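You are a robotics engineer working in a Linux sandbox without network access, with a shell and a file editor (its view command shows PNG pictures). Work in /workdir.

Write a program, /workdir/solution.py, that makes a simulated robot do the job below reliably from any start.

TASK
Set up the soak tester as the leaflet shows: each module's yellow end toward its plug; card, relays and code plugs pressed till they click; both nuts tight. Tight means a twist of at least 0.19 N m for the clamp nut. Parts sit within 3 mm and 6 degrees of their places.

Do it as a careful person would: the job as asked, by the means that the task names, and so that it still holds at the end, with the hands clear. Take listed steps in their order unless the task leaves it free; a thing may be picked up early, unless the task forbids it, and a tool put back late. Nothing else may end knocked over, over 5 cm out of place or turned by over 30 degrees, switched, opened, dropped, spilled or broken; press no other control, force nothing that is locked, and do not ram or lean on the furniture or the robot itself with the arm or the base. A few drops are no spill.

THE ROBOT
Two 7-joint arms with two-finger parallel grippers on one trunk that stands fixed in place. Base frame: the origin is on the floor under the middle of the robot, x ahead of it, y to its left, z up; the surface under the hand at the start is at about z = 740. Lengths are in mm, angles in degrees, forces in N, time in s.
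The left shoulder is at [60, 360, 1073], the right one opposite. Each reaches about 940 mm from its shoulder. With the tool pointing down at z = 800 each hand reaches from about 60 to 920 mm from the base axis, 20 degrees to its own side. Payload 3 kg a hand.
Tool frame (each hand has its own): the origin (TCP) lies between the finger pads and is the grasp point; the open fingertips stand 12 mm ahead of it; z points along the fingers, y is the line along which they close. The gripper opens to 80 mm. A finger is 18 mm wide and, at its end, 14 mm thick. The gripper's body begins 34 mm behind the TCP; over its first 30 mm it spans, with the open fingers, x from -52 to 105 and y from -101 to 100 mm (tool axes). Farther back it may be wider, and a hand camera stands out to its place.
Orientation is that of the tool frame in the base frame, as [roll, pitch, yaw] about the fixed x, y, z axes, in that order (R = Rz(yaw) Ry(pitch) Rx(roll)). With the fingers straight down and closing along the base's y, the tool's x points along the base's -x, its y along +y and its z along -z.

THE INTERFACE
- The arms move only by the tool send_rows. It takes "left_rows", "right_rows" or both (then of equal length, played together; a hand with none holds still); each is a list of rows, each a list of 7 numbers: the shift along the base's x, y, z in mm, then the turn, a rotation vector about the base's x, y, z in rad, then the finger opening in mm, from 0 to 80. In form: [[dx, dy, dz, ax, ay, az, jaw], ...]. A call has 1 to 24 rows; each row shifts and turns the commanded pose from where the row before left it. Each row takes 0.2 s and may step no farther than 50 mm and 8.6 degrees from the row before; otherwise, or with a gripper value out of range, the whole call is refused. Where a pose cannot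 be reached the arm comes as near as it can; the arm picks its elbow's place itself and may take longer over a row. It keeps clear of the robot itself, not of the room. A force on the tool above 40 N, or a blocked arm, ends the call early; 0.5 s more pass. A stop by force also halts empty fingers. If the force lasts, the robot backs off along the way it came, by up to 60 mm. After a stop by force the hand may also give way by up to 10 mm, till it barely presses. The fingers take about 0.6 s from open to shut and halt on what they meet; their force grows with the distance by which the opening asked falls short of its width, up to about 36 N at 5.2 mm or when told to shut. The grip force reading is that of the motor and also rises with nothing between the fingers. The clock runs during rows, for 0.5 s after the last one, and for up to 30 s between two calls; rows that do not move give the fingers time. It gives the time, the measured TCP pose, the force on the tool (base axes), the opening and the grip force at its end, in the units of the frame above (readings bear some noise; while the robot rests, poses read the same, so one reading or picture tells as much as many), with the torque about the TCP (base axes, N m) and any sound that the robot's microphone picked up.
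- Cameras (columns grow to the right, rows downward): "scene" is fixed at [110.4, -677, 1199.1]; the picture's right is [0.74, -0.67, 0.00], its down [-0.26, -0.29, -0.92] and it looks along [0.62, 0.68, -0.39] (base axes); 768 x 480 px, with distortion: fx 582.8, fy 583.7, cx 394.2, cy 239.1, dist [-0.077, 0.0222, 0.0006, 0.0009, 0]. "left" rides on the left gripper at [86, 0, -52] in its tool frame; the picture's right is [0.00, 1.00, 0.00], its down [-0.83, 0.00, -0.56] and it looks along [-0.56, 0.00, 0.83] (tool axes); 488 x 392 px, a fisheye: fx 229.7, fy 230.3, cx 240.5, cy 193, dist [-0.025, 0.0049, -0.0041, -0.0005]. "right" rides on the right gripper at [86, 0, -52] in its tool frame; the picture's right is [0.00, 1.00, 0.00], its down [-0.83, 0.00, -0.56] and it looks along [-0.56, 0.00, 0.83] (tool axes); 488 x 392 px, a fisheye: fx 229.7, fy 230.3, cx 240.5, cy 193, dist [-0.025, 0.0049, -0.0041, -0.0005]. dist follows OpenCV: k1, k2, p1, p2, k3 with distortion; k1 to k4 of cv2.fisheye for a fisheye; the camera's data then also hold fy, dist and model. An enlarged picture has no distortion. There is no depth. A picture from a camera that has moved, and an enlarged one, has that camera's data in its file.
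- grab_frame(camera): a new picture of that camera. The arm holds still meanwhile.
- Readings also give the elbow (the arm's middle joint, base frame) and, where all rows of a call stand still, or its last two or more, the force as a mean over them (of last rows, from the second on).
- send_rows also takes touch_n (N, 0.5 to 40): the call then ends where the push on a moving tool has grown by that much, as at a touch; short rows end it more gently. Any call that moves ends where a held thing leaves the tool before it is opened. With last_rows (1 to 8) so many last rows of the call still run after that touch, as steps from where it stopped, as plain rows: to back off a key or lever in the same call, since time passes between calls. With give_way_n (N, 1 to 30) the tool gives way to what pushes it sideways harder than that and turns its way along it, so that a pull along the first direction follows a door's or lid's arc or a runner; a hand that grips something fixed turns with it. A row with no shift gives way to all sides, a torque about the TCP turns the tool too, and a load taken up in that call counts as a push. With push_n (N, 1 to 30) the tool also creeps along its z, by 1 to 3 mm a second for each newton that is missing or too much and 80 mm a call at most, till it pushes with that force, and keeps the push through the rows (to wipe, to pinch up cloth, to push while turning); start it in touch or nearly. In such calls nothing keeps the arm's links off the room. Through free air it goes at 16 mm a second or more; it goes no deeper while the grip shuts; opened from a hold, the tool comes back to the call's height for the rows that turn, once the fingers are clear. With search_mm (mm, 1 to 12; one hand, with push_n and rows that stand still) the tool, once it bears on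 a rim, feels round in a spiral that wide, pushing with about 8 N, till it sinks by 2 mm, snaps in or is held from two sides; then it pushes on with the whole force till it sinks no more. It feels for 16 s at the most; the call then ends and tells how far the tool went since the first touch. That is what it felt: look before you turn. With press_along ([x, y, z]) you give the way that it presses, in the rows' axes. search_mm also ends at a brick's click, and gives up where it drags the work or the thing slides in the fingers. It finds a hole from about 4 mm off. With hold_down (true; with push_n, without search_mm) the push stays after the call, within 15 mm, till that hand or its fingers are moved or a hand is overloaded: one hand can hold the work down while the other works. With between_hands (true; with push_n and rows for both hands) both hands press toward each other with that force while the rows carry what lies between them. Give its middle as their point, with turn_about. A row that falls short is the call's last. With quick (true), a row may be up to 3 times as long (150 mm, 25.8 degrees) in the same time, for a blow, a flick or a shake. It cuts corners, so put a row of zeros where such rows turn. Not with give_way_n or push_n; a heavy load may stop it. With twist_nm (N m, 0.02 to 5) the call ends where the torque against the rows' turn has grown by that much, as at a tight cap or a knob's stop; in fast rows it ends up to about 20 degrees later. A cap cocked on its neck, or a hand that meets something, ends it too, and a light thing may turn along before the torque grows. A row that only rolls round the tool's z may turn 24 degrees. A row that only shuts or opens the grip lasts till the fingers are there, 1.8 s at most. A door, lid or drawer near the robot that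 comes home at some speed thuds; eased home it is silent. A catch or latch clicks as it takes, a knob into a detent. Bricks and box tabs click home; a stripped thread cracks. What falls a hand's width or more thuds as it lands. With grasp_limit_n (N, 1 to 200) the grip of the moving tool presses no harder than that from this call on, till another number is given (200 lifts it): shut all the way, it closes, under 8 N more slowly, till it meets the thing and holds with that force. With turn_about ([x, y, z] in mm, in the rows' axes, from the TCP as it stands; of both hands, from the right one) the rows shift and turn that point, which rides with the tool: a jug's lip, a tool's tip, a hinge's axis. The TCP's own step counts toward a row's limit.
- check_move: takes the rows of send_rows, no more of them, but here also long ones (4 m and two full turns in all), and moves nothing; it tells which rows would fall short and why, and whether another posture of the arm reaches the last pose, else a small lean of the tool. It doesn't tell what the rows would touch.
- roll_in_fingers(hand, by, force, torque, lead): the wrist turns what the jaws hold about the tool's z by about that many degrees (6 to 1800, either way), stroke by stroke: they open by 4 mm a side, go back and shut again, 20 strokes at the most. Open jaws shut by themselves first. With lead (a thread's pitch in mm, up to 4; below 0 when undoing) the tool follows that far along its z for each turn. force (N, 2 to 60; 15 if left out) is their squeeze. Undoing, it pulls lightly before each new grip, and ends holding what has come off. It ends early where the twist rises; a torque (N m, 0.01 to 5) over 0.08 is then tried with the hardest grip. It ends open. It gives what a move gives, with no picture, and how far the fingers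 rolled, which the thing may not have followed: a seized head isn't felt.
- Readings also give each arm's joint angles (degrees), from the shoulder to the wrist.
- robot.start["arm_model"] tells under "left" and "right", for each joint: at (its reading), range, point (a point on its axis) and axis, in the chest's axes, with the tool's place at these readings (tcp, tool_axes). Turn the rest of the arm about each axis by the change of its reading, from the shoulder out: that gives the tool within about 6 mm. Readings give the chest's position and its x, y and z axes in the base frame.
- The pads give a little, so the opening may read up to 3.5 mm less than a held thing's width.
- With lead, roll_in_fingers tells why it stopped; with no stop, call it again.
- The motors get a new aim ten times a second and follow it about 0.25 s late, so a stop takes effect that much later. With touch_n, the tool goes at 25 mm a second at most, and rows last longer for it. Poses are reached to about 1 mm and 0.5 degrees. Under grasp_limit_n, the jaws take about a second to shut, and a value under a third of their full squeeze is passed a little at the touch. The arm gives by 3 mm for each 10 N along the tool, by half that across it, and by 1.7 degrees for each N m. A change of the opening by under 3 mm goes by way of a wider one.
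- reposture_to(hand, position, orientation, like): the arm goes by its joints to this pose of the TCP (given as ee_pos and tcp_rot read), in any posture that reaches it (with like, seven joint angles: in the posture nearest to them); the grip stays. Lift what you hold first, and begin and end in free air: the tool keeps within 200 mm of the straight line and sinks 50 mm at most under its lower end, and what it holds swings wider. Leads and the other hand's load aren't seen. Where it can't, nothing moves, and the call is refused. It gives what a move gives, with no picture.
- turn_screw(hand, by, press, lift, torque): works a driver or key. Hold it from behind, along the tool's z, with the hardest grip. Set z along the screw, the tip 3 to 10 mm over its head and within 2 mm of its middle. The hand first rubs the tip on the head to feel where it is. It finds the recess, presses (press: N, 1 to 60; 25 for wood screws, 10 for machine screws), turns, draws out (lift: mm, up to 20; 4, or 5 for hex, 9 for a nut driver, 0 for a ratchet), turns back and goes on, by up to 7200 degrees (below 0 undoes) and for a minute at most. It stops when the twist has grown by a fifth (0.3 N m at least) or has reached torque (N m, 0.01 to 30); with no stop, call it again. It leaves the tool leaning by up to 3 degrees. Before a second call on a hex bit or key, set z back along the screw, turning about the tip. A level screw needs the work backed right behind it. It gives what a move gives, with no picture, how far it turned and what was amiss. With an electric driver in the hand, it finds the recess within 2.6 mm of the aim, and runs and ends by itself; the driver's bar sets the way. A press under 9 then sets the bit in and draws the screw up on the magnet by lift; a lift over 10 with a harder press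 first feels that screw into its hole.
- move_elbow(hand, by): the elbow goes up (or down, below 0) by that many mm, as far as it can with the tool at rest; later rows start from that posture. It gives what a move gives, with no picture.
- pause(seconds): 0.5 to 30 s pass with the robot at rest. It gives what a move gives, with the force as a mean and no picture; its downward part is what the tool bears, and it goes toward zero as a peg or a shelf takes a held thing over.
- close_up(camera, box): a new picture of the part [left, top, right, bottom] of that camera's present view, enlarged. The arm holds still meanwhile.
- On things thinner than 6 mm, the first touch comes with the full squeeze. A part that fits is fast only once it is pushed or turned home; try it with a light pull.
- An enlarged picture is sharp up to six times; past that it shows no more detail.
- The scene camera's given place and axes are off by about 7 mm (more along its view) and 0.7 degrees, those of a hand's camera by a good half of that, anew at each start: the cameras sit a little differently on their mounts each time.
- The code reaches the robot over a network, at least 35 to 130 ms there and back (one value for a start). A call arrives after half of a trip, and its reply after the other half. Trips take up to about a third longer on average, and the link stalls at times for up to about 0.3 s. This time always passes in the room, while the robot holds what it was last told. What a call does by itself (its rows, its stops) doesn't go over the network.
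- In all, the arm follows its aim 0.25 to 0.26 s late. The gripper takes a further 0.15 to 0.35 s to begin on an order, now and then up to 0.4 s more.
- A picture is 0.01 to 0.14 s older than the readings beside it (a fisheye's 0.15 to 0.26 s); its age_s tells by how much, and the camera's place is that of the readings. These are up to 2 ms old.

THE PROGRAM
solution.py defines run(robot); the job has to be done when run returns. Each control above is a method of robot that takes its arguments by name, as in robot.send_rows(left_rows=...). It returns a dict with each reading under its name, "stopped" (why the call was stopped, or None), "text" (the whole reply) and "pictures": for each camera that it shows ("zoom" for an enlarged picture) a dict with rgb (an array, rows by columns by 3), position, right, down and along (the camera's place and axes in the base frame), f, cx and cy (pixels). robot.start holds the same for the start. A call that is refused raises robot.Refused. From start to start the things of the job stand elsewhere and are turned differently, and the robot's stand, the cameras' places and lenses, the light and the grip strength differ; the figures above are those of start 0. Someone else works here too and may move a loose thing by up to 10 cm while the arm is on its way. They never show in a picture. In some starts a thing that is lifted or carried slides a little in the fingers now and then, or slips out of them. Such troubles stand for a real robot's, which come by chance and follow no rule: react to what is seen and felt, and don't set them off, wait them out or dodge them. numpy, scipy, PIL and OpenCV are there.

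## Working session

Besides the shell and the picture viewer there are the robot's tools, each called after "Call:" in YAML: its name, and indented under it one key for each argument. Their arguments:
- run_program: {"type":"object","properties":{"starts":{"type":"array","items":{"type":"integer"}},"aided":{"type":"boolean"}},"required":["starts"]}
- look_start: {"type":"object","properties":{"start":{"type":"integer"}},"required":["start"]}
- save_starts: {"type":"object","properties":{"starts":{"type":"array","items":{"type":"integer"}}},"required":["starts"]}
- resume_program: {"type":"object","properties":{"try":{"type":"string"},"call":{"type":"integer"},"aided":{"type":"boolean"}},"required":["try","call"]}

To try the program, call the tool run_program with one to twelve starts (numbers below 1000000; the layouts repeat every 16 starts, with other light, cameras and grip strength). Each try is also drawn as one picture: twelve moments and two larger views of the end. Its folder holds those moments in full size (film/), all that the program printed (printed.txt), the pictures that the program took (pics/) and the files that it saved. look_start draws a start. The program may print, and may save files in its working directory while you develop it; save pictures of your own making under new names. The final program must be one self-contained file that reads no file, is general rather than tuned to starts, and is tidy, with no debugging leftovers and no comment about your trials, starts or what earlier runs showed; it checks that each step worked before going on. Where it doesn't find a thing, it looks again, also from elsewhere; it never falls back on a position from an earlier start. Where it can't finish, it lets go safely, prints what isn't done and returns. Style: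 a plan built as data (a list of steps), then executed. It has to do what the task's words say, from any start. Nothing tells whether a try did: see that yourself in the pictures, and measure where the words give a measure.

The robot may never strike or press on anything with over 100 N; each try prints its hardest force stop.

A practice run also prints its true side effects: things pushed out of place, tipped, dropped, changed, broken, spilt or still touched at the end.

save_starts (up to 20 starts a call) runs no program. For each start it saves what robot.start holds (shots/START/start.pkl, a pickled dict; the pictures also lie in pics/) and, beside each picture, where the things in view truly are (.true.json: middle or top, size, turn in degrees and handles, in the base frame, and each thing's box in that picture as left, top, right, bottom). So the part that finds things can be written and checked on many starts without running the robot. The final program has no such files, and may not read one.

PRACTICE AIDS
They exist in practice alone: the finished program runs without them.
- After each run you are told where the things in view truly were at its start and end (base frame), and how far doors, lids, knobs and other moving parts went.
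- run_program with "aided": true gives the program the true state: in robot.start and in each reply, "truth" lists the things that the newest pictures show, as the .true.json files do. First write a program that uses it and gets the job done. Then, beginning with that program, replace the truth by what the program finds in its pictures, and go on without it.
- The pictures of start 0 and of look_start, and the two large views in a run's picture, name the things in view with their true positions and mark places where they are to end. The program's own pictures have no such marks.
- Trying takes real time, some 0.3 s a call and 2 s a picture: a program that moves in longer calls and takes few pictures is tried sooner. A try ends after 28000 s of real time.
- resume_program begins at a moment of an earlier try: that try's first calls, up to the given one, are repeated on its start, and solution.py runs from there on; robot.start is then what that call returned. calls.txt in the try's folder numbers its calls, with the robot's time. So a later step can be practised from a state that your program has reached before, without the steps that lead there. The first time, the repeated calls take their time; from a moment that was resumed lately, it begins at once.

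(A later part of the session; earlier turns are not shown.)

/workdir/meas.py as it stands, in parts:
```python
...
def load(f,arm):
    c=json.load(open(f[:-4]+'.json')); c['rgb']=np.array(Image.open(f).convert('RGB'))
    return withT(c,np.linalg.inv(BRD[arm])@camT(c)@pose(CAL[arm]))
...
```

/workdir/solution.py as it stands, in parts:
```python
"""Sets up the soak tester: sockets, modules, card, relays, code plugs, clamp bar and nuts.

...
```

View /workdir/pics/a.png

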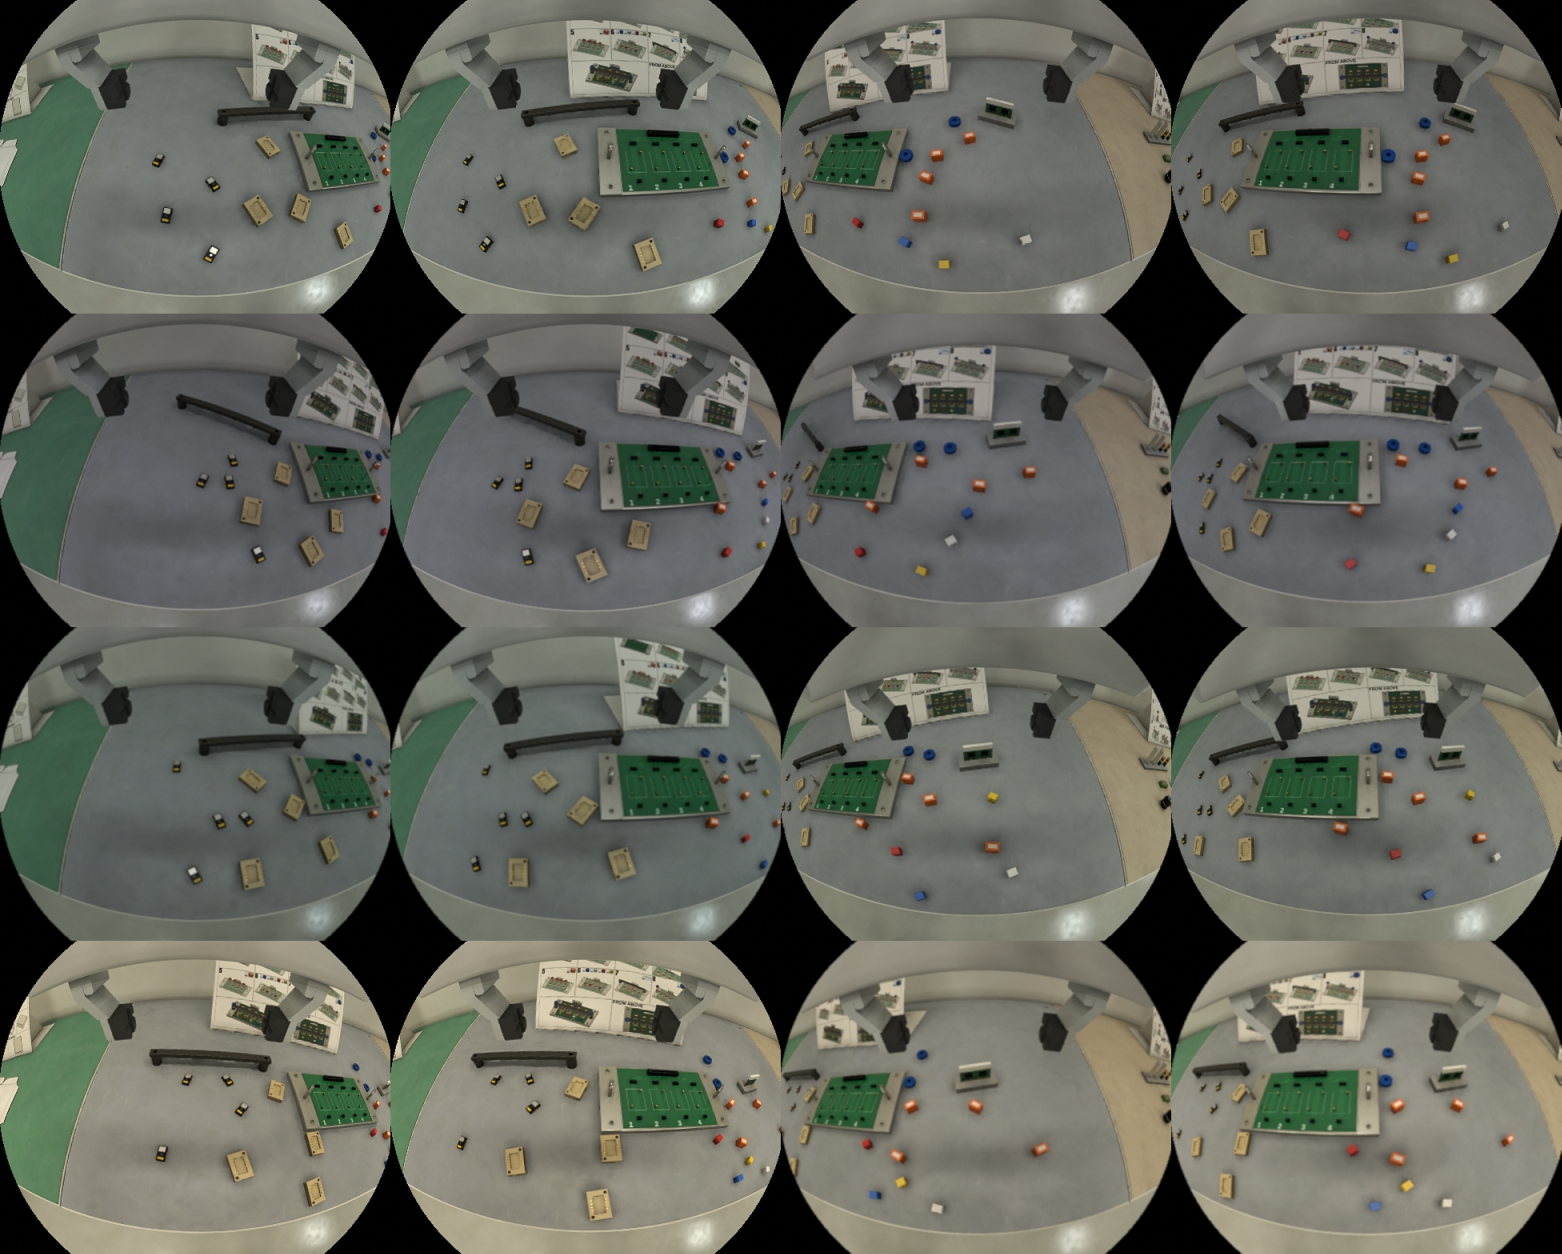

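```bash
cd /workdir && cp src/a_base.py src/old_a_base.py && cat > src/a_base.py <<'EOF'
"""Sets up the soak tester: sockets, modules, card, relays, code plugs, clamp bar and nuts.

Lengths are in mm and angles in degrees; poses are 4 x 4 matrices. Once an arm has found the tester
it works in the tester's frame: on the circuit board, in the middle of the row of sockets, with x
toward the card slot and y to the left. A part's frame lies in the middle of its underside and is
parallel to the tester's when the part is seated.
"""
from dataclasses import dataclass, field
from itertools import product

import cv2
import numpy as np
from scipy.ndimage import gaussian_filter1d
from scipy.optimize import least_squares
from scipy.spatial.transform import Rotation


class Trouble(Exception):
    """A step went wrong in a way that another attempt may mend."""


# ---------------------------------------------------------------- geometry

def shift(x=0.0, y=0.0, z=0.0):
    pose = np.eye(4)
    pose[:3, 3] = x, y, z
    return pose


def turn(x=0.0, y=0.0, z=0.0):
    """The pose for a rotation vector in degrees."""
    pose = np.eye(4)
    pose[:3, :3] = cv2.Rodrigues(np.radians([x, y, z]))[0]
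    return pose


def nudge(v):
    return shift(*v[:3]) @ turn(*v[3:6])


def inverse(pose):
    return np.linalg.inv(pose)


def apply(pose, points):
    return np.asarray(points, float) @ pose[:3, :3].T + pose[:3, 3]


def turn_of(pose):
    return np.degrees(Rotation.from_matrix(pose[:3, :3]).as_rotvec())


def wrap(angle, middle=0.0, period=360.0):
    return (angle - middle + period / 2) % period - period / 2 + middle


def yaw_of(pose):
    return np.degrees(np.arctan2(pose[1, 0] - pose[0, 1], pose[0, 0] + pose[1, 1]))


def tilt_of(pose):
    return np.degrees(np.arccos(np.clip(pose[2, 2], -1, 1)))


def gap(a, b):
    return np.linalg.norm(a[:3, 3] - b[:3, 3])


def angle_between(a, b):
    return np.linalg.norm(turn_of(inverse(a) @ b))


def rect(x, y, sx, sy):
    return np.array([[-1, -1], [1, -1], [1, 1], [-1, 1]]) * [sx / 2, sy / 2] + [x, y]


def circle(x, y, diameter, n=24):
    a = np.arange(n) * 2 * np.pi / n
    return np.c_[np.cos(a), np.sin(a)] * diameter / 2 + [x, y]


def prism(outline, *heights):
    return np.vstack([np.c_[outline, np.full(len(outline), float(z))] for z in heights])


@dataclass
class Box:
    """A solid block; its upright edges may be rounded."""
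    pose: np.ndarray
    half: np.ndarray
    radius: float = 0.0

    def at(self, pose):
        return Box(pose @ self.pose, self.half, self.radius)

    def corners(self):
        return apply(self.pose, np.array(list(product((-1, 1), repeat=3))) * self.half)

    def local(self, points):
        return (points - self.pose[:3, 3]) @ self.pose[:3, :3]

    def distance(self, points):
        """How far each point is outside the block; below zero within it."""
        q = np.abs(self.local(points)) - self.half + [self.radius, self.radius, 0]
        across = np.hypot(*np.maximum(q[:, :2], 0).T) + np.minimum(q[:, :2].max(1), 0) - self.radius
        return np.hypot(np.maximum(across, 0), np.maximum(q[:, 2], 0)) + np.minimum(np.maximum(across, q[:, 2]), 0)

    def entry(self, eye, points, grow):
        """Where each ray from the eye enters the block, as a share of the way to its point."""
        start = self.local(eye)
        way = self.local(points) - start + 1e-9
        half = np.maximum(self.half + grow - np.array([0.2, 0.2, 0]) * self.radius, 0.1)
        a, b = (-half - start) / way, (half - start) / way
        near, far = np.minimum(a, b).max(1), np.maximum(a, b).min(1)
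        return np.where((near < far) & (near > 0), near, np.inf)


def block(x, y, sx, sy, low, high):
    return Box(shift(x, y, (low + high) / 2), np.array([sx, sy, high - low]) / 2)


def post(x, y, diameter, low, high):
    return Box(shift(x, y, (low + high) / 2), np.array([diameter, diameter, high - low]) / 2, diameter / 2)


# ---------------------------------------------------------------- the hand

DOWN = np.diag([-1.0, 1.0, -1.0, 1.0])
MOUNT = np.array([[0, -0.82667, -0.56269, 86.3], [1, 0, 0, 0], [0, -0.56269, 0.82667, -51.5], [0, 0, 0, 1]])
TIP = 12.0
PALM = [block(0, 0, 42, 204, -120, -34), block(-41.5, 0, 23, 36, -82, -44), block(93, 0, 38, 36, -84, -46)]


def tool_pose(position, yaw=0.0, lean=0.0):
    """Fingers down, turned by yaw; a positive lean swings them away from the camera's side."""
    return shift(*position) @ turn(z=yaw) @ turn(y=-lean) @ DOWN


def fingers(opening):
    """The blocks of both fingers in the tool's frame: the pad, and the shank that slants outward."""
    steps = ((18, 0, 14.5, -6, TIP), (21, 0, 20, -16, -6), (21, 4, 26.5, -34, -16))
    return [block(0, side * (opening + inner + outer) / 2, width, outer - inner, low, high)
            for side in (-1, 1) for width, inner, outer, low, high in steps]


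# ---------------------------------------------------------------- pictures

class View:
    """A picture, with the poses of its camera and of the hand that carries it."""

    def __init__(self, picture, arm):
        self.data = picture
        self.rgb = np.asarray(picture['rgb'], np.float32) * np.asarray(arm.gain, np.float32)
        u, _, vt = np.linalg.svd(np.stack([picture['right'], picture['down'], picture['along']], 1))
        given = shift(*picture['position'])
        given[:3, :3] = u @ vt
        self.given = inverse(arm.frame) @ given
        self.camera = self.given @ arm.correction
        self.tool = self.given @ inverse(MOUNT)
        self.opening = float(arm.reading('width'))
        self.size = np.array(self.rgb.shape[1::-1])
        self._tones, self._colours = {}, None

    @property
    def eye(self):
        return self.camera[:3, 3]

    def project(self, points, camera=None):
        camera = self.camera if camera is None else camera
        p = (np.atleast_2d(points) - camera[:3, 3]) @ camera[:3, :3]
        d = self.data
        if d.get('model') == 'fisheye':
            r = np.maximum(np.hypot(p[:, 0], p[:, 1]), 1e-9)
            t = np.minimum(np.arctan2(r, p[:, 2]), 1.5)
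            scale = t * np.polyval([*d['dist'][::-1], 1], t * t) / r
        else:
            scale = 1 / np.maximum(p[:, 2], 1.0)
        return p[:, :2] * scale[:, None] * [d['f'], d.get('fy', d['f'])] + [d['cx'], d['cy']]

    def on_level(self, pixels, z):
        """The points at height z that these pixels show."""
        d = self.data
        q = (np.atleast_2d(pixels) - [d['cx'], d['cy']]) / [d['f'], d.get('fy', d['f'])]
        if d.get('model') == 'fisheye':
            t = r = np.maximum(np.hypot(*q.T), 1e-9)
            for _ in range(4):
                t = r / np.polyval([*d['dist'][::-1], 1], t * t)
            q = q * (np.tan(np.minimum(t, 1.5)) / r)[:, None]
        rays = np.c_[q, np.ones(len(q))] @ self.camera[:3, :3].T
        return self.eye + rays * ((z - self.eye[2]) / np.minimum(rays[:, 2], -1e-3))[:, None]

    def inside(self, pixels, margin=0.0):
        return np.all((pixels >= margin) & (pixels <= self.size - 1 - margin), axis=-1)

    def pixels_per_mm(self, point):
        p = (point - self.eye) @ self.camera[:3, :3]
        return self.data['f'] / max(np.linalg.norm(p) if self.data.get('model') == 'fisheye' else p[2], 1.0)

    def hand(self):
        return [box.at(self.tool) for box in fingers(self.opening) + PALM[:1]]

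    def tone(self, weights):
        if weights not in self._tones:
            self._tones[weights] = self.rgb @ np.array(weights, np.float32)
        return self._tones[weights]

    def colour(self, name):
        """A mask of the pixels that have this colour; the bench is mid grey."""
        if self._colours is None:
            hue, chroma, value = cv2.split(cv2.cvtColor(cv2.GaussianBlur(self.rgb, (0, 0), 0.8), cv2.COLOR_RGB2HSV))
            hue, lit = wrap(hue, 150), value > 45
            self._colours = {
                'red': (np.abs(hue + 2) < 11) & (chroma > 0.42) & lit,
                'orange': (np.abs(hue - 19) < 10) & (chroma > 0.42) & lit,
                'tan': (np.abs(hue - 39) < 11) & (chroma > 0.2) & (chroma < 0.6) & (value > 65),
                'yellow': (np.abs(hue - 47) < 11) & (chroma > 0.52) & lit,
                'green': (np.abs(hue - 140) < 35) & (chroma > 0.3) & (value > 25),
                'blue': (np.abs(hue - 218) < 20) & (chroma > 0.42) & (value > 30),
                'black': (value < 58) & (chroma * value < 22),
                'white': (value > 140) & (chroma < 0.17)}
        return self._colours[name].astype(np.uint8)

    def profiles(self, weights, pixels, normals, offsets, half_width=2.0):
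        """The tone along each normal, averaged over a short stretch of the edge."""
        along = normals[:, ::-1] * [-1, 1]
        side = np.linspace(-half_width, half_width, 5)
        q = (pixels[:, None, None] + normals[:, None, None] * offsets[:, None, None]
             + along[:, None, None] * side[:, None]).astype(np.float32).reshape(len(pixels), -1, 2)
        values = cv2.remap(self.tone(weights), q[..., 0], q[..., 1], cv2.INTER_LINEAR,
                           borderMode=cv2.BORDER_REPLICATE)
        return values.reshape(len(pixels), len(offsets), -1).mean(2)

    def flat(self, plane, xs, ys):
        """The picture laid flat on a plane's x-y grid, and where on that grid it shows anything."""
        x, y = np.meshgrid(xs, ys, indexing='ij')
        q = self.project(apply(plane, np.c_[x.ravel(), y.ravel(), np.zeros(x.size)]))
        q = np.clip(q, -50, 2000).astype(np.float32).reshape(*x.shape, 2)
        return cv2.remap(self.rgb, q[..., 0], q[..., 1], cv2.INTER_LINEAR), self.inside(q, 1)


def peaks(response, offsets):
    """For each row: the offset of the highest value, that value, and whether it is a true peak."""
    rows = np.arange(len(response))
    i = np.clip(response.argmax(1), 1, len(offsets) - 2)
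    a, b, c = response[rows, i - 1], response[rows, i], response[rows, i + 1]
    true = (b >= a) & (b >= c)
    part = np.where(true, (a - c) / (2 * (a - 2 * b + c) - 1e-9), 0)
    return offsets[i] + part * (offsets[1] - offsets[0]), b, true


# ---------------------------------------------------------------- arms

class Arm:
    """One arm with its gripper and camera. Its poses are those that its camera's data give."""

    def __init__(self, robot, name):
        self.robot, self.name = robot, name
        self.side = 1 if name == 'left' else -1
        self.frame, self.correction, self.gain = np.eye(4), np.eye(4), np.ones(3)
        self.shoulder = np.array([60.0, 360.0 * self.side, 1073.0])
        self.reply = robot.start
        self.jaw = 80.0
        self.bias, self.bias_count = np.zeros(3), 0
        self.view_of(robot.start['pictures'][name])
        self.aim, self.aim_count = self.pose, 1

    def work_in(self, frame):
        """From now on poses are taken in this frame."""
        self.frame, self.aim = self.frame @ frame, inverse(frame) @ self.aim
        self.shoulder = apply(inverse(frame), self.shoulder)

    def reading(self, what):
        return np.array(self.reply[f'{self.name}_{what}'], float)

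    @property
    def pose(self):
        pose = shift(*(self.reading('ee_pos') + self.bias))
        pose[:3, :3] = Rotation.from_euler('xyz', self.reading('tcp_rot'), degrees=True).as_matrix()
        return inverse(self.frame) @ pose

    def view_of(self, picture):
        view = View(picture, self)
        self.bias_count = min(self.bias_count + 1, 12)
        self.bias = self.bias + self.frame[:3, :3] @ (view.tool - self.pose)[:3, 3] / self.bias_count
        return view

    def picture(self):
        return self.view_of(self.robot.grab_frame(camera=self.name)['pictures'][self.name])

    def lens(self, tool):
        """A stand-in view with this camera's lens, for telling where things will show."""
        view = View(self.robot.start['pictures'][self.name], self)
        view.tool, view.camera = tool, tool @ MOUNT @ self.correction
        return view

    def close_up(self, points, margin=8.0):
        """An enlarged picture of these points."""
        lens = self.lens(self.pose)
        q = np.clip(lens.project(points), 0, lens.size)
        half = int(np.clip(np.ptp(q, axis=0).max() / 2 + margin, 41, 150))
        middle = np.clip((q.min(0) + q.max(0)) // 2, half, lens.size - half)
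        box = [int(v) for v in (*(middle - half), *(middle + half))]
        return self.view_of(self.robot.close_up(camera=self.name, box=box)['pictures']['zoom'])

    def stretch(self, pose):
        """How far the wrist is from the shoulder at a pose, and the last joint's angle there."""
        x, y, z = (self.shoulder - pose[:3, 3]) @ pose[:3, :3]
        return np.hypot(z + 207, np.hypot(x, y) - 88), wrap(self.side * np.degrees(np.arctan2(y, x)), -45)

    def reaches(self, pose, limit=709.0):
        length, joint = self.stretch(pose)
        return length < limit and -185 < joint < 105

    def between(self, a, b, fractions):
        """Poses on the way from a to b; the wrist turns the way round that its range allows."""
        yaws = [wrap(yaw_of(p @ DOWN), -50 * self.side) for p in (a, b)]
        tilts = [turn_of(p @ DOWN @ turn(z=-yaw)) for p, yaw in zip((a, b), yaws)]
        ends = np.c_[[a[:3, 3], b[:3, 3]], tilts, yaws]
        return [shift(*v[:3]) @ turn(*v[3:6]) @ turn(z=v[6]) @ DOWN
                for v in (ends[0] + (ends[1] - ends[0]) * f for f in fractions)]

    def path(self, goals, step):
        """Poses through the goals in turn, with a soft start and stop on the longer legs."""
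        poses, start = [], self.aim
        for goal in goals:
            way = self.between(start, goal, np.linspace(0, 1, 5))
            angle = sum(angle_between(p, q) for p, q in zip(way, way[1:]))
            n = int(np.ceil(max(gap(start, goal) / step, angle / 7.5, 1)))
            sizes = np.r_[0.4, np.ones(n), 0.4] if step > 10 and n > 1 else np.ones(n)
            poses += self.between(start, goal, np.cumsum(sizes) / sizes.sum())
            start = goal
        return poses

    def play(self, poses, **options):
        """Sends the poses as rows. Returns why they were stopped, or None."""
        axes = self.frame[:3, :3]
        for first in range(0, len(poses), 24):
            rows = []
            for pose in poses[first:first + 24]:
                change = np.radians(turn_of(pose @ inverse(self.aim)))
                row = np.r_[axes @ (pose - self.aim)[:3, 3], axes @ change, self.jaw]
                rows.append([round(float(v), 6) + 0.0 for v in row])
                self.aim = pose
            self.reply = self.robot.send_rows(**{f'{self.name}_rows': rows}, **options)
            if self.reply['stopped'] or 'out of reach' in self.reply['text']:
                self.restart()
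                return self.reply['stopped'] or 'out of reach'
        return None

    def restart(self):
        """After a stop the arm goes on from where it stands."""
        self.aim, self.aim_count = self.pose, 0

    def move(self, *goals, step=40.0, jaw=None, **options):
        """Goes through free air and comes to rest; the readings then refine the aim as it is known."""
        self.jaw = self.jaw if jaw is None else float(np.clip(jaw, 0, 80))
        poses = self.path(goals, step)
        stopped = self.play(poses + poses[-1:] * 2, **options)
        if stopped:
            raise Trouble(f'the {self.name} arm was stopped: {stopped}')
        self.aim_count = min(self.aim_count + 1, 5) if gap(self.aim, self.pose) < 1.5 else 1
        aim = self.pose
        aim[:3, 3] += (self.aim[:3, 3] - aim[:3, 3]) * (1 - 1 / self.aim_count)
        self.aim = aim

    def set_jaw(self, opening, **options):
        self.jaw = float(np.clip(opening, 0, 80))
        self.play([self.aim] * 3, **options)
        return float(self.reading('width'))

    def command(self, name, **arguments):
        self.reply = getattr(self.robot, name)(**arguments)
        self.restart()
        return self.reply
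EOF
cat > src/b_tester.py <<'EOF'


# ---------------------------------------------------------------- the tester and the cameras' mounts

BENCH = -13.6
BENCH_Z = 740.0
CHANNELS = (72.0, 24.0, -24.0, -72.0)
OUTLINE = (47.6, 33.65)
CIRCUIT = rect(10, 0, 140, 204)
PINS = ((18, -11.5), (-18, 11.5))
PLUG_X, RELAY_X, SLOT_X, STUD_X, STUD_Y, STUD_TOP = -42.0, 40.0, 66.0, 8.0, 122.0, 42.0
PLATE = block(10, 0, 148, 280, BENCH, 0)
TESTER = ([PLATE, block(SLOT_X, 0, 10.7, 74, 0, 10)]
          + [post(STUD_X, y, 8, 0, STUD_TOP) for y in (STUD_Y, -STUD_Y)]
          + [block(PLUG_X, y, 6, 8, 0, 6.7) for y in CHANNELS]
          + [block(RELAY_X, y, 6, 14, 0, 6.7) for y in CHANNELS]
          + [post(x, y + dy, 4, 0, 7.2) for y in CHANNELS for x, dy in PINS])


def outline_samples():
    """Points on the four white outlines that are printed on the board, with the lines' directions."""
    points, tangents = [], []
    for y in CHANNELS:
        for t in np.linspace(-0.42, 0.42, 10):
            for s in (-0.5, 0.5):
                points += [[t * OUTLINE[0], y + s * OUTLINE[1], 0], [s * OUTLINE[0], y + t * OUTLINE[1], 0]]
                tangents += [[1, 0, 0], [0, 1, 0]]
    return np.array(points), np.array(tangents, float)


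def bench_gain(view):
    """The gains of red, green and blue that make the bench mid grey."""
    rgb, seen = view.flat(shift(z=BENCH_Z), np.arange(570, 900, 5.0), np.arange(-450, 400, 5.0))
    return 110 / np.median(rgb[seen], axis=0)


def find_tester(view):
    """The tester's rough pose in the base frame from its green board, or None."""
    xs, ys = np.arange(450, 1050, 2.0), np.arange(-500, 500, 2.0)
    rgb, _ = view.flat(shift(z=BENCH_Z - BENCH), xs, ys)
    green = (rgb[..., 1] > 1.25 * rgb[..., 0]) & (rgb[..., 1] > 1.1 * rgb[..., 2])
    green = cv2.morphologyEx(green.astype(np.uint8), cv2.MORPH_CLOSE, np.ones((5, 5), np.uint8))
    for contour in cv2.findContours(green, cv2.RETR_EXTERNAL, cv2.CHAIN_APPROX_SIMPLE)[0]:
        (col, row), (long, short), angle = cv2.minAreaRect(contour)
        if long < short:
            long, short, angle = short, long, angle + 90
        if abs(2 * long - 204) < 20 and abs(2 * short - 140) < 20:
            middle = shift(xs[0] + 2 * row, ys[0] + 2 * col, BENCH_Z - BENCH)
            return middle @ turn(z=wrap(-angle, 0, 180)) @ shift(-CIRCUIT[:, 0].mean())
    return None


def match_outlines(view):
    """The shift of the tester in its plane by which the outlines cover the lines in the view."""
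    xs, ys = np.arange(-42, 42, 0.5), np.arange(-107, 107, 0.5)
    rgb, seen = view.flat(np.eye(4), xs, ys)
    lines = cv2.morphologyEx(rgb[..., 0], cv2.MORPH_TOPHAT, np.ones((5, 5), np.uint8))
    lines = cv2.GaussianBlur(np.minimum(lines, 40) * seen, (0, 0), 1.5)
    pattern = np.zeros(lines.shape, np.float32)
    for y in CHANNELS:
        corners = (rect(0, y, *OUTLINE) - [xs[0], ys[0]])[:, ::-1] * 2
        cv2.polylines(pattern, [np.round(corners).astype(np.int32)], True, 1.0)
    match = cv2.matchTemplate(lines, pattern[30:-30, 30:-30], cv2.TM_CCOEFF)
    row, col = np.unravel_index(match.argmax(), match.shape)
    return shift((row - 30) / 2, (col - 30) / 2)


def measure_outlines(view):
    """Points of the outlines, the pixels at which the view shows them, and the lines' normals there."""
    points, tangents = outline_samples()
    tester = match_outlines(view)
    scale = view.pixels_per_mm(tester[:3, 3])
    for reach in (2.5, 1.2, 0.7):
        pixels = view.project(apply(tester, points))
        normals = (view.project(apply(tester, points + tangents)) - pixels)[:, ::-1] * [-1, 1]
        normals /= np.linalg.norm(normals, axis=1)[:, None]
        offsets = np.arange(-reach * scale - 5, reach * scale + 5, 0.25)
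        red = view.profiles((1, 0, 0), pixels, normals, offsets, 1.5 * scale)
        ridge = gaussian_filter1d(red, 4, axis=1) - gaussian_filter1d(red, 10, axis=1)
        offset, height, good = peaks(ridge[:, 16:-16], offsets[16:-16])
        good &= (height > 2.5) & view.inside(pixels, 8)
        found = pixels + normals * offset[:, None]

        def misses(v, at=tester):
            return ((view.project(apply(at @ nudge(v), points)) - found) * normals).sum(1)

        v = least_squares(lambda v: np.r_[misses(v)[good], 0.1 * v], np.zeros(6), loss='soft_l1', f_scale=0.4).x
        tester = tester @ nudge(v)
    good &= np.abs(misses(v)) < 0.7
    return points[good], found[good], normals[good]


def solve_mount(sightings, touches):
    """The camera's offset on its mount and the tester's pose that explain the sightings and touches."""
    def misses(v):
        correction, tester = nudge(v[:6]), nudge(v[6:])
        rows = [((view.project(apply(tester, points), view.given @ correction) - pixels) * normals).sum(1)
                / view.pixels_per_mm(tester[:3, 3]) for view, (points, pixels, normals) in sightings]
        felt = [np.full(40, apply(inverse(tester), point)[2]) for point in touches]
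        return np.concatenate(rows + felt + [0.1 * v[:3], v[3:6], v[9:11]])

    result = least_squares(misses, np.zeros(12), loss='soft_l1', f_scale=0.3)
    return nudge(result.x[:6]), nudge(result.x[6:]), float(np.sqrt(np.mean(result.fun ** 2)))


def calibrate(arm):
    """Looks at the outlines with the hand turned several ways, to learn its camera's true place."""
    sightings = []
    for yaw, lean in ((0, 0), (0, 28), (45, 25), (90, 8), (45, -5), (-30, 14), (-60, 0)):
        for back in range(0, 120, 5):
            pose = tool_pose([-back, arm.side * (30 + back / 3), 0], -arm.side * yaw, lean) @ shift(z=-85)
            if arm.reaches(pose, 705):
                break
        arm.move(pose, step=30, jaw=80)
        view = arm.close_up(prism(rect(0, arm.side * 24, 48, 130), 0))
        found = measure_outlines(view)
        if len(found[0]) >= 40:
            sightings.append((view, found))
    if len(sightings) < 5:
        raise Trouble('the outlines on the board are not clear to see')
    correction, tester, scatter = solve_mount(sightings, [])
    if scatter > 0.4:
        raise Trouble('the views of the board do not agree')
    arm.correction = correction
    arm.work_in(tester)
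    return sightings, scatter
EOF
cat > src/c_parts.py <<'EOF'


# ---------------------------------------------------------------- the parts and how they look

WARM, COOL, ROSY, GREEN = (1, 0, -1), (-1, 0, 1), (1, -1, 0), (-1, 1.5, -0.5)
LIGHT, DARK = (0.4, 0.2, 0.4), (-0.34, -0.33, -0.33)
UP = (0, 0, 1)


@dataclass
class Shape:
    """A convex piece that is stronger in a tone than its surroundings; a flat one faces one way."""
    corners: np.ndarray
    tone: tuple
    facing: tuple = None


@dataclass(eq=False)
class Kind:
    """A kind of part. It is first noticed as a patch of its colour, in the form of its first shape."""
    name: str
    colour: str
    size: tuple
    shapes: list
    solids: list = None
    turns: tuple = (0, 180)

    def __post_init__(self):
        self.box = block(0, 0, *self.size[:2], 0, self.size[2])
        self.solids = self.solids or [self.box]


def chip(y):
    return Shape(np.c_[np.full(4, -2.0), rect(y, 21.5, 15.6, 15.6)], DARK, (-1, 0, 0))


def plug(colour, tone):
    outline = rect(0, 0, 11.9, 15)
    top = [Shape(prism(rect(0, 0, 11.6, 14.6), 16.8), LIGHT, UP)] if tone == LIGHT else []
    return Kind(f'{colour} plug', colour, (12, 15, 17), top + [Shape(prism(outline, 0.2, 16.7), tone)])


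SOCKET = Kind('socket', 'tan', (46, 32, 11),
              [Shape(prism(rect(0, 0, 45.6, 31.7), 0.1, 10.9), WARM)]
              + [Shape(prism(circle(x, y, 4.7, 12), 11), DARK, UP) for x, y in PINS])
MODULE = Kind('module', 'black', (25, 15, 7.6),
              [Shape(prism(rect(0, 0, 24.9, 14.6), 0.1, 7.6), DARK), Shape(prism(rect(-9.2, 0, 4, 10), 7.7), WARM, UP),
               Shape(prism(rect(6.5, 0, 8.4, 10.9), 9.1), LIGHT, UP)],
              [block(0, 0, 25, 15, 0, 7.6), block(6.5, 0, 9, 11.5, 6, 9.6)], turns=(0,))
CARD = Kind('card', 'white', (7, 60, 46),
            [Shape(prism(rect(0, 0, 6.4, 59), 45.8), LIGHT, UP), Shape(prism(rect(0, 0, 6.6, 59), 34.2, 45.7), LIGHT),
             Shape(prism(rect(0, 0, 1.6, 58), 0, 36), GREEN), chip(14), chip(-14)],
            [block(0, 0, 7, 60, 34, 46), block(0, 0, 4, 58, 0, 34)], turns=(0,))
RELAY = Kind('relay', 'orange', (14, 22, 20),
             [Shape(prism(rect(0, 0, 13.75, 21.6), 0.1, 19.9), WARM), Shape(prism(rect(0, 0, 7, 14), 20), COOL, UP)])
PLUGS = [plug('yellow', WARM), plug('red', ROSY), plug('white', LIGHT), plug('blue', COOL)]
BAR = Kind('clamp bar', 'black', (18, 268, 34),
           [Shape(prism(rect(0, 0, 18, 268), 24, 34), DARK)]
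           + [Shape(prism(circle(0, y, 24), 0, 24), DARK) for y in (STUD_Y, -STUD_Y)],
           [block(0, 0, 18, 268, 24, 34), block(0, 0, 8, 156, 17, 24)]
           + [post(0, y, 24, 0, 24) for y in (STUD_Y, -STUD_Y)])
NUT = Kind('nut', 'blue', (26, 26, 15),
           [Shape(prism(circle(0, 0, 26.2), 4.7, 14.8), COOL), Shape(prism(circle(0, 0, 8.7, 12), 15), DARK, UP)],
           [post(0, 0, 26.4, 0, 15)], turns=tuple(range(0, 360, 15)))
KINDS = [SOCKET, MODULE, CARD, RELAY, *PLUGS, BAR, NUT]
HOLDER = block(0, 0, 30, 76, -6, 8)


# ---------------------------------------------------------------- finding and measuring parts

ON_BENCH = (6, 6, 0.3, 0.05, 0.05, 15)


def outline_of(view, shape, pose, solids):
    """Points along the visible outline of a shape, in the part's frame, and its normals in the picture."""
    corners = apply(pose, shape.corners)
    sight = view.eye - corners.mean(0)
    if shape.facing and pose[:3, :3] @ shape.facing @ sight < 0.2 * np.linalg.norm(sight):
        return np.zeros((0, 3)), np.zeros((0, 2))
    pixels = view.project(corners)
    ring = cv2.convexHull(pixels.astype(np.float32), returnPoints=False).ravel()
    spacing = max(2.5, 0.9 * view.pixels_per_mm(corners.mean(0)), np.ptp(pixels, axis=0).max() / 60)
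    points, tangents = [], []
    for i, j in zip(ring, np.roll(ring, -1)):
        n = int(np.ceil(np.linalg.norm(pixels[j] - pixels[i]) / spacing + 1e-6))
        edge = shape.corners[j] - shape.corners[i]
        points.append(shape.corners[i] + np.outer((np.arange(n) + 1) / (n + 1), edge))
        tangents.append(np.tile(edge / (np.linalg.norm(edge) + 1e-9), (n, 1)))
    points, tangents = np.vstack(points), np.vstack(tangents)
    placed = apply(pose, points)
    seen = view.project(placed)
    normals = (view.project(apply(pose, points + 0.2 * tangents)) - seen)[:, ::-1] * [1, -1]
    normals /= np.linalg.norm(normals, axis=1)[:, None] + 1e-12
    clear = view.inside(seen, 6)
    behind = np.inf if shape.tone == DARK and not shape.facing else 0.99
    for box in view.hand():
        clear &= box.entry(view.eye, placed, 0.6) >= behind
    for box in solids:
        clear &= box.entry(view.eye, placed, -0.5) >= 0.995
    return points[clear], normals[clear]


def edges_near(view, kind, pose, solids, reach):
    """The part's outline points, their normals, the nearest edges in the picture and which are clear."""
    scale = view.pixels_per_mm(pose[:3, 3])
    span = max(reach * scale, 2.0)
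    offsets = np.arange(-span - 4, span + 4.1, 0.5)
    solids = list(solids) + [box.at(pose) for box in kind.solids]
    found = []
    for shape in kind.shapes:
        points, normals = outline_of(view, shape, pose, solids)
        if len(points):
            pixels = view.project(apply(pose, points))
            fall = -2 * gaussian_filter1d(view.profiles(shape.tone, pixels, normals, offsets), 2.4, axis=1, order=1)
            fall = np.sqrt(np.maximum(fall, 0)) * np.exp(-0.25 * (offsets / span) ** 2)
            offset, height, true = peaks(fall[:, 7:-7], offsets[7:-7])
            found.append((points, normals, pixels + normals * offset[:, None], true & (height > 1.3)))
    return [np.concatenate(column) for column in zip(*found)]


def fit(views, kind, pose, spread=ON_BENCH, reaches=(4, 2, 1, 0.6), solids=(), axes=None):
    """The pose near the given one at which the part's outlines lie on edges, and the share that do.

    The spread tells how far the part may have shifted along and turned about the axes, which are
    level ones through its middle unless given.
    """
    axes = shift(*apply(pose, kind.box.pose[:3, 3])) if axes is None else axes
    spread, v, share = np.array(spread, float), np.zeros(6), 0.0

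    def moved(change):
        return axes @ nudge(change) @ inverse(axes) @ pose

    for reach in reaches:
        found = [(view, edges_near(view, kind, moved(v), solids, reach)) for view in views]
        found = [(view, *edges) for view, edges in found if edges and len(edges[0]) >= 8]
        if not found:
            return pose, 0.0
        scales = np.concatenate([np.full(len(f[1]), f[0].pixels_per_mm(axes[:3, 3])) for f in found])
        clear = np.concatenate([f[4] for f in found])
        noise = np.hypot(0.08, 0.3 / scales)

        def misses(change, found=found, scales=scales):
            at = moved(change)
            return np.concatenate([((view.project(apply(at, points)) - pixels) * normals).sum(1)
                                   for view, points, normals, pixels, _ in found]) / scales

        miss = misses(v)
        slope = np.stack([(misses(v + 0.01 * e) - miss) / 0.01 for e in np.eye(6)], 1)
        step = np.zeros(6)
        for tolerance in np.array([1.0, 0.6, 0.4, 0.25, 0.25]) * reach:
            weight = clear / (1 + ((miss + slope @ step) / np.maximum(tolerance, noise)) ** 2) ** 2
            weight *= 16 * len(found) / len(miss) / noise ** 2
            step = -np.linalg.solve(slope.T * weight @ slope + np.diag(spread ** -2),
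                                    slope.T @ (weight * miss) + v / spread ** 2)
        v = v + step
        share = float(np.mean(clear & (np.abs(miss + slope @ step) < 0.3 + 0.6 / scales)))
    return moved(v), share


def coloured(view, kind, pose):
    """The share of the part's first shape that has the part's colour in the view."""
    hull = cv2.convexHull(np.clip(view.project(apply(pose, kind.shapes[0].corners)), -999, 999).astype(np.int32))
    mask = cv2.fillConvexPoly(np.zeros(view.rgb.shape[:2], np.uint8), hull, 1)
    return float((view.colour(kind.colour) & mask).sum() / max(mask.sum(), 1))


def overlap(a, b):
    a, b = (cv2.convexHull(np.asarray(p, np.float32)) for p in (a, b))
    common = cv2.intersectConvexConvex(a, b)[0]
    return common / (cv2.contourArea(a) + cv2.contourArea(b) - common + 1e-6)


def guesses(view, kind, level):
    """Rough poses of parts of a kind that stand at this level, from the patches of its colour."""
    corners = kind.shapes[0].corners
    height = corners[:, 2].mean()
    mask = view.colour(kind.colour)
    for box in view.hand()[:-1]:
        cv2.fillConvexPoly(mask, cv2.convexHull(np.clip(view.project(box.corners()), -9999, 9999).astype(np.int32)), 0)
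    mask = cv2.morphologyEx(mask, cv2.MORPH_CLOSE, np.ones((3, 3), np.uint8))
    for contour in cv2.findContours(mask, cv2.RETR_EXTERNAL, cv2.CHAIN_APPROX_NONE)[0]:
        if len(contour) < 12:
            continue
        patch = view.on_level(contour[:, 0], level + height)[:, :2].astype(np.float32)
        middle, sides, angle = cv2.minAreaRect(patch)
        if not (0.6 * max(kind.size[:2]) < max(sides) < np.linalg.norm(kind.size) + 25 and on_bench(middle)):
            continue
        poses = [shift(*middle, level) @ turn(z=angle + yaw) for yaw in range(0, 180, 15)]
        covers = [overlap(patch, view.on_level(view.project(apply(p, corners)), level + height)[:, :2]) for p in poses]
        if max(covers) > (0.25 if kind.colour == 'white' else 0.5):
            yield poses[int(np.argmax(covers))]


def on_bench(point):
    return -245 < point[0] < 210 and abs(point[1]) < 580


def recognise(views, kind, level, solids=()):
    """The parts of a kind that the views show standing at this level, as (share, pose), best first."""
    found = []
    spread = (6, 6, 0.5, 3, 3, 15) if kind is CARD else ON_BENCH
    for view in views:
        for guess in guesses(view, kind, level):
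            if any(share > 0.8 and gap(guess, pose) < 8 for share, pose in found):
                continue
            for flip in (0,) if len(kind.turns) > 1 else (0, 180):
                pose, _ = fit([view], kind, guess @ turn(z=flip), spread, (5, 3, 1.5), solids)
                pose, share = fit(views, kind, pose, spread, (3, 1.5, 1), solids)
                if share > 0.5 and coloured(view, kind, pose) > 0.3:
                    found.append((share, pose))
    best = []
    for share, pose in sorted(found, key=lambda f: -f[0]):
        if all(gap(pose, other) > 11 for _, other in best):
            best.append((share, pose))
    return best
EOF
cat > off.py <<'EOF'
# offline helpers
import pickle, glob, json, time
for _f in ('a_base','b_tester','c_parts'): exec(open(f'/workdir/src/{_f}.py').read())
np.set_printoptions(precision=2, suppress=True, linewidth=170)
class FakeArm:
    def __init__(s,corr,frame,gain=np.ones(3),w=80): s.correction,s.frame,s.gain,s.w=corr,frame,gain,w
    def reading(s,what): return s.w
def surveys():
    for d in sorted(glob.glob('runs/009_*')+glob.glob('runs/010_*')):
        S=pickle.load(open(d+'/survey.pkl','rb')); n=int(d.split('start')[1]); out={}
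        for arm in ('left','right'):
            pics,corr,tester=S[arm]
            g=bench_gain(View(pics[3],FakeArm(corr,np.eye(4))))
            out[arm]=([View(p,FakeArm(corr,tester,g)) for p in pics],tester)
        yield n,out,json.load(open(f'shots/{n}/pics/000_scene.true.json'))['things']
def draw(view,items,solids=()):
    im=np.clip(view.rgb,0,255).astype(np.uint8).copy()
    for kind,pose in items:
        for sh in kind.shapes:
            p,n=outline_of(view,sh,pose,list(solids)+[b.at(pose) for b in kind.solids])
            if len(p):
                for q in view.project(apply(pose,p)): cv2.circle(im,tuple(int(round(a)) for a in q),0,(255,0,255),-1)
    return im[::-1,::-1]
def save(ims,name,cols=4,scale=1.0):
    h=max(i.shape[0] for i in ims); w=max(i.shape[1] for i in ims)
    W=np.zeros((h*((len(ims)+cols-1)//cols),w*min(cols,len(ims)),3),np.uint8)
    for k,i in enumerate(ims): W[k//cols*h:k//cols*h+i.shape[0],k%cols*w:k%cols*w+i.shape[1]]=i
    if scale!=1: W=cv2.resize(W,None,fx=scale,fy=scale,interpolation=cv2.INTER_AREA)
    cv2.imwrite(name,W[...,::-1])
EOF
cat > t.py <<'EOF'
from off import *
NAMES={'test socket':SOCKET,'reference module':MODULE,'clamp bar':BAR,'logger card':CARD,'relay':RELAY}
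for n,S,th in surveys():
    t0=time.time(); line=f'{n}:'
    for kind in KINDS:
        arm='left' if kind in (SOCKET,MODULE,BAR) else 'right'
        views,tester=S[arm]
        vs=views if kind is BAR else [v for v in views if v.data.get('model')!='fisheye']
        R=recognise(vs,kind,BENCH+(6 if kind is CARD else 0),TESTER[:1])
        tr=[t for t in th if NAMES.get(t['name']) is kind]
        line+=f' {kind.name[:3]}'
        for s,p in R:
            c=apply(tester@p,[0,0,kind.size[2]/2]); e=''
            if tr:
                t=min(tr,key=lambda t:np.linalg.norm(c-t['centre'])); d=np.linalg.norm((c-t['centre'])[:2]); a=wrap(yaw_of(tester@p)-t['yaw']-90,0,360/len(kind.turns))
                if d>1.8 or abs(a)>2.5: e=f'({d:.1f},{a:.0f})'
            line+=f' {s*100:.0f}{e}'
    print(line, f'{time.time()-t0:.1f}s')
EOF
python t.py
```

```text
0: soc 100 100 100 100 mod 98 97 96 92 car 83 rel 100 100 100 100 yel 100 red 100 whi 84 60 59 58 56 blu 98 61 59 cla nut 100 100 3.9s
1: soc 100 100 100 100 mod 91 86 85 85 car 83(2.7,178) rel 100 100 100 100 yel 100 red 100 whi 84 56 55 blu 100 74 61 cla 64(21.2,-0) nut 100 100 3.0s
10: soc 100 100 100 93 mod 95 92 91 90 car 96(3.4,177) rel 100 100 100 100 yel 100 red 100 whi 92 62 62 59 blu 100 62 61 cla 74(36.5,-0) 53(18.2,-0) nut 100 100 3.9s
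12: soc 100 100 100 100 mod 93 91 90 89 car 87(4.1,177) rel 100 100 100 100 yel 98 red 100 whi 87 62 57 56 54 blu 100 63 59 cla 57(20.4,0) nut 100 100 3.2s
15: soc 100 100 100 100 mod 94 94 92 91 car 88(5.6,-175) rel 100 100 99 98 yel 97 red 92 whi 88 65 61 59 53 blu 97 64 60 cla 63(20.1,0) 51(25.2,0) nut 100 100 3.3s
2: soc 100 100 100 100 mod 94 91 91 89(1.8,-2) car 93(3.7,176) rel 100 100 100 98 yel 86 red 99 whi 69 65 55 55 53 blu 100 62 58 cla 96(1.9,0) 56(21.4,0) nut 100 100 3.2s
3: soc 100 100 100 100 mod 97 94 93 92 car 85(4.4,178) rel 100 100 100 100 yel 100 red 100 whi 86 70 70 65 57 blu 100 67 62 cla 54(20.0,0) nut 100 100 4.2s
4: soc 100 100 100 100 mod 95 94 91 88 car 92(5.3,176) rel 100 99 90(1.2,-3) 80 yel 88 red 98 whi 74 67 66 63 56 blu 95 67 56 cla 68(20.2,-0) 60(26.4,-0) nut 100 99 3.5s
5: soc 100 100 100 100 mod 93 93 93 88 car 78(1.1,-178) rel 100 100 100 100 yel 99 red 100 whi 81 65 62 blu 100 68 68 cla 68(22.4,-0) 52(25.9,-0) nut 100 100 3.7s
6: soc 100 100 100 97 mod 92 91 91 90 car 82(2.2,-178) rel 100 100 97 97 yel 98 red 100 whi 85 70 58 55 54 blu 100 66 60 cla 66(18.0,0) nut 100 100 4.0s
7: soc 100 100 100 100 mod 92 91 91 88 car 93(4.1,177) rel 100 100 100 100 yel 100 red 100 whi 79 65 63 blu 100 66 64 cla 60(43.9,0) nut 100 98 2.9s
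9: soc 100 100 100 100 mod 94 93 92 90 car rel 100 100 100 100 yel 100 red 100 whi 81 80 54 blu 100 65 59 cla 61(20.5,0) 54(20.9,0) nut 100 100 3.2s
```

```bash
cd /workdir && cat > t.py <<'EOF'
from off import *
from PIL import Image
CAL={'right':np.array([-0.13,-2.17,1.51,-0.11,0.05,-0.47]),'left':np.array([0.74,2.38,6.02,-0.07,-0.21,-0.08])}
BRD={'right':nudge(np.array([779.67,-50.77,754.11,0,0,0.1])),'left':nudge(np.array([780.18,-50.61,753.39,0,0,-0.05]))}
def load(k,arm):
    f=f'runs/004_start0/pics/{k:03d}_zoom'; c=json.load(open(f+'.json')); c['rgb']=np.array(Image.open(f+'.png').convert('RGB'))
    return View(c,FakeArm(nudge(CAL[arm]),BRD[arm],np.ones(3)*1.05))
vs=[load(34,'right'),load(37,'right')]
p=inverse(BRD['right'])@shift(903,-392,746)@turn(z=-20)
th=json.load(open('shots/0/pics/000_scene.true.json'))['things']; print([t for t in th if 'card' in t['name'] or 'bar' in t['name']])
K=Kind('c','white',(7,60,46),CARD.shapes[:2],CARD.solids)
y=[t for t in th if 'card' in t['name']][0]['yaw']+90
p,s=fit(vs,K,inverse(BRD['right'])@shift(903,-392,746)@turn(z=y),(6,6,2,3,3,15)); print(p[:3,3],turn_of(p),s)
ims=[]
for v in vs:
    for x in (-1,):
        pl=p@shift(x)@np.array([[0,0,-1,0],[0,-1,0,0],[-1,0,0,0],[0,0,0,1.]])
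        rgb,_=v.flat(pl,np.arange(-50,10,.125),np.arange(-40,40,.125)); im=np.clip(rgb*1.6,0,255).astype(np.uint8).copy()
        for k in range(0,640,80): im[::8,k]=(255,0,255)
        for k in range(0,480,80): im[k,::8]=(255,0,255)
        ims.append(im)
for n,S,th in surveys():
    if n in (0,2,9,10):
        views,tester=S['left']
        R=recognise(views,BAR,BENCH,TESTER[:1]); v=views[5]
        ims.append(draw(v,[(BAR,p) for s,p in R]))
    if n in (2,9):
        views,tester=S['right']; vs=[v for v in views if v.data.get('model')!='fisheye']
        R=recognise(vs,PLUGS[2],BENCH,TESTER[:1]); ims.append(draw(views[2],[(PLUGS[2],p) for s,p in R])); print([(round(s,2),p[:2,3]) for s,p in R])
save(ims,'pics/a.png',3,0.85)
EOF
python t.py
```

```text
[{'name': 'clamp bar', 'centre': [913.0, 123.0, 757.0], 'size': [268.0, 24.0, 34.0], 'yaw': -82.0, 'tilt': 0, 'foot_top_z': [740.0, 774.0], 'box': [363, 197, 471, 243]}, {'name': 'logger card', 'centre': [903.0, -392.0, 769.0], 'size': [60.0, 7.0, 46.0], 'yaw': -111.0, 'tilt': 3, 'foot_top_z': [746.0, 792.0], 'box': [634, 283, 671, 325]}]
[ 123.26 -342.55   -7.52] [ -0.38  -1.18 -20.56] 0.9928571428571429
[(0.69, array([ -62.68, -322.46])), (0.65, array([ -12.94, -406.74])), (0.55, array([ -99.98, -328.76])), (0.55, array([ -81.35, -157.53])), (0.53, array([-90.89, -97.38]))]
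[(0.81, array([-175.79, -221.3 ])), (0.8, array([-125.15, -320.23])), (0.54, array([  14.95, -246.68]))]
```

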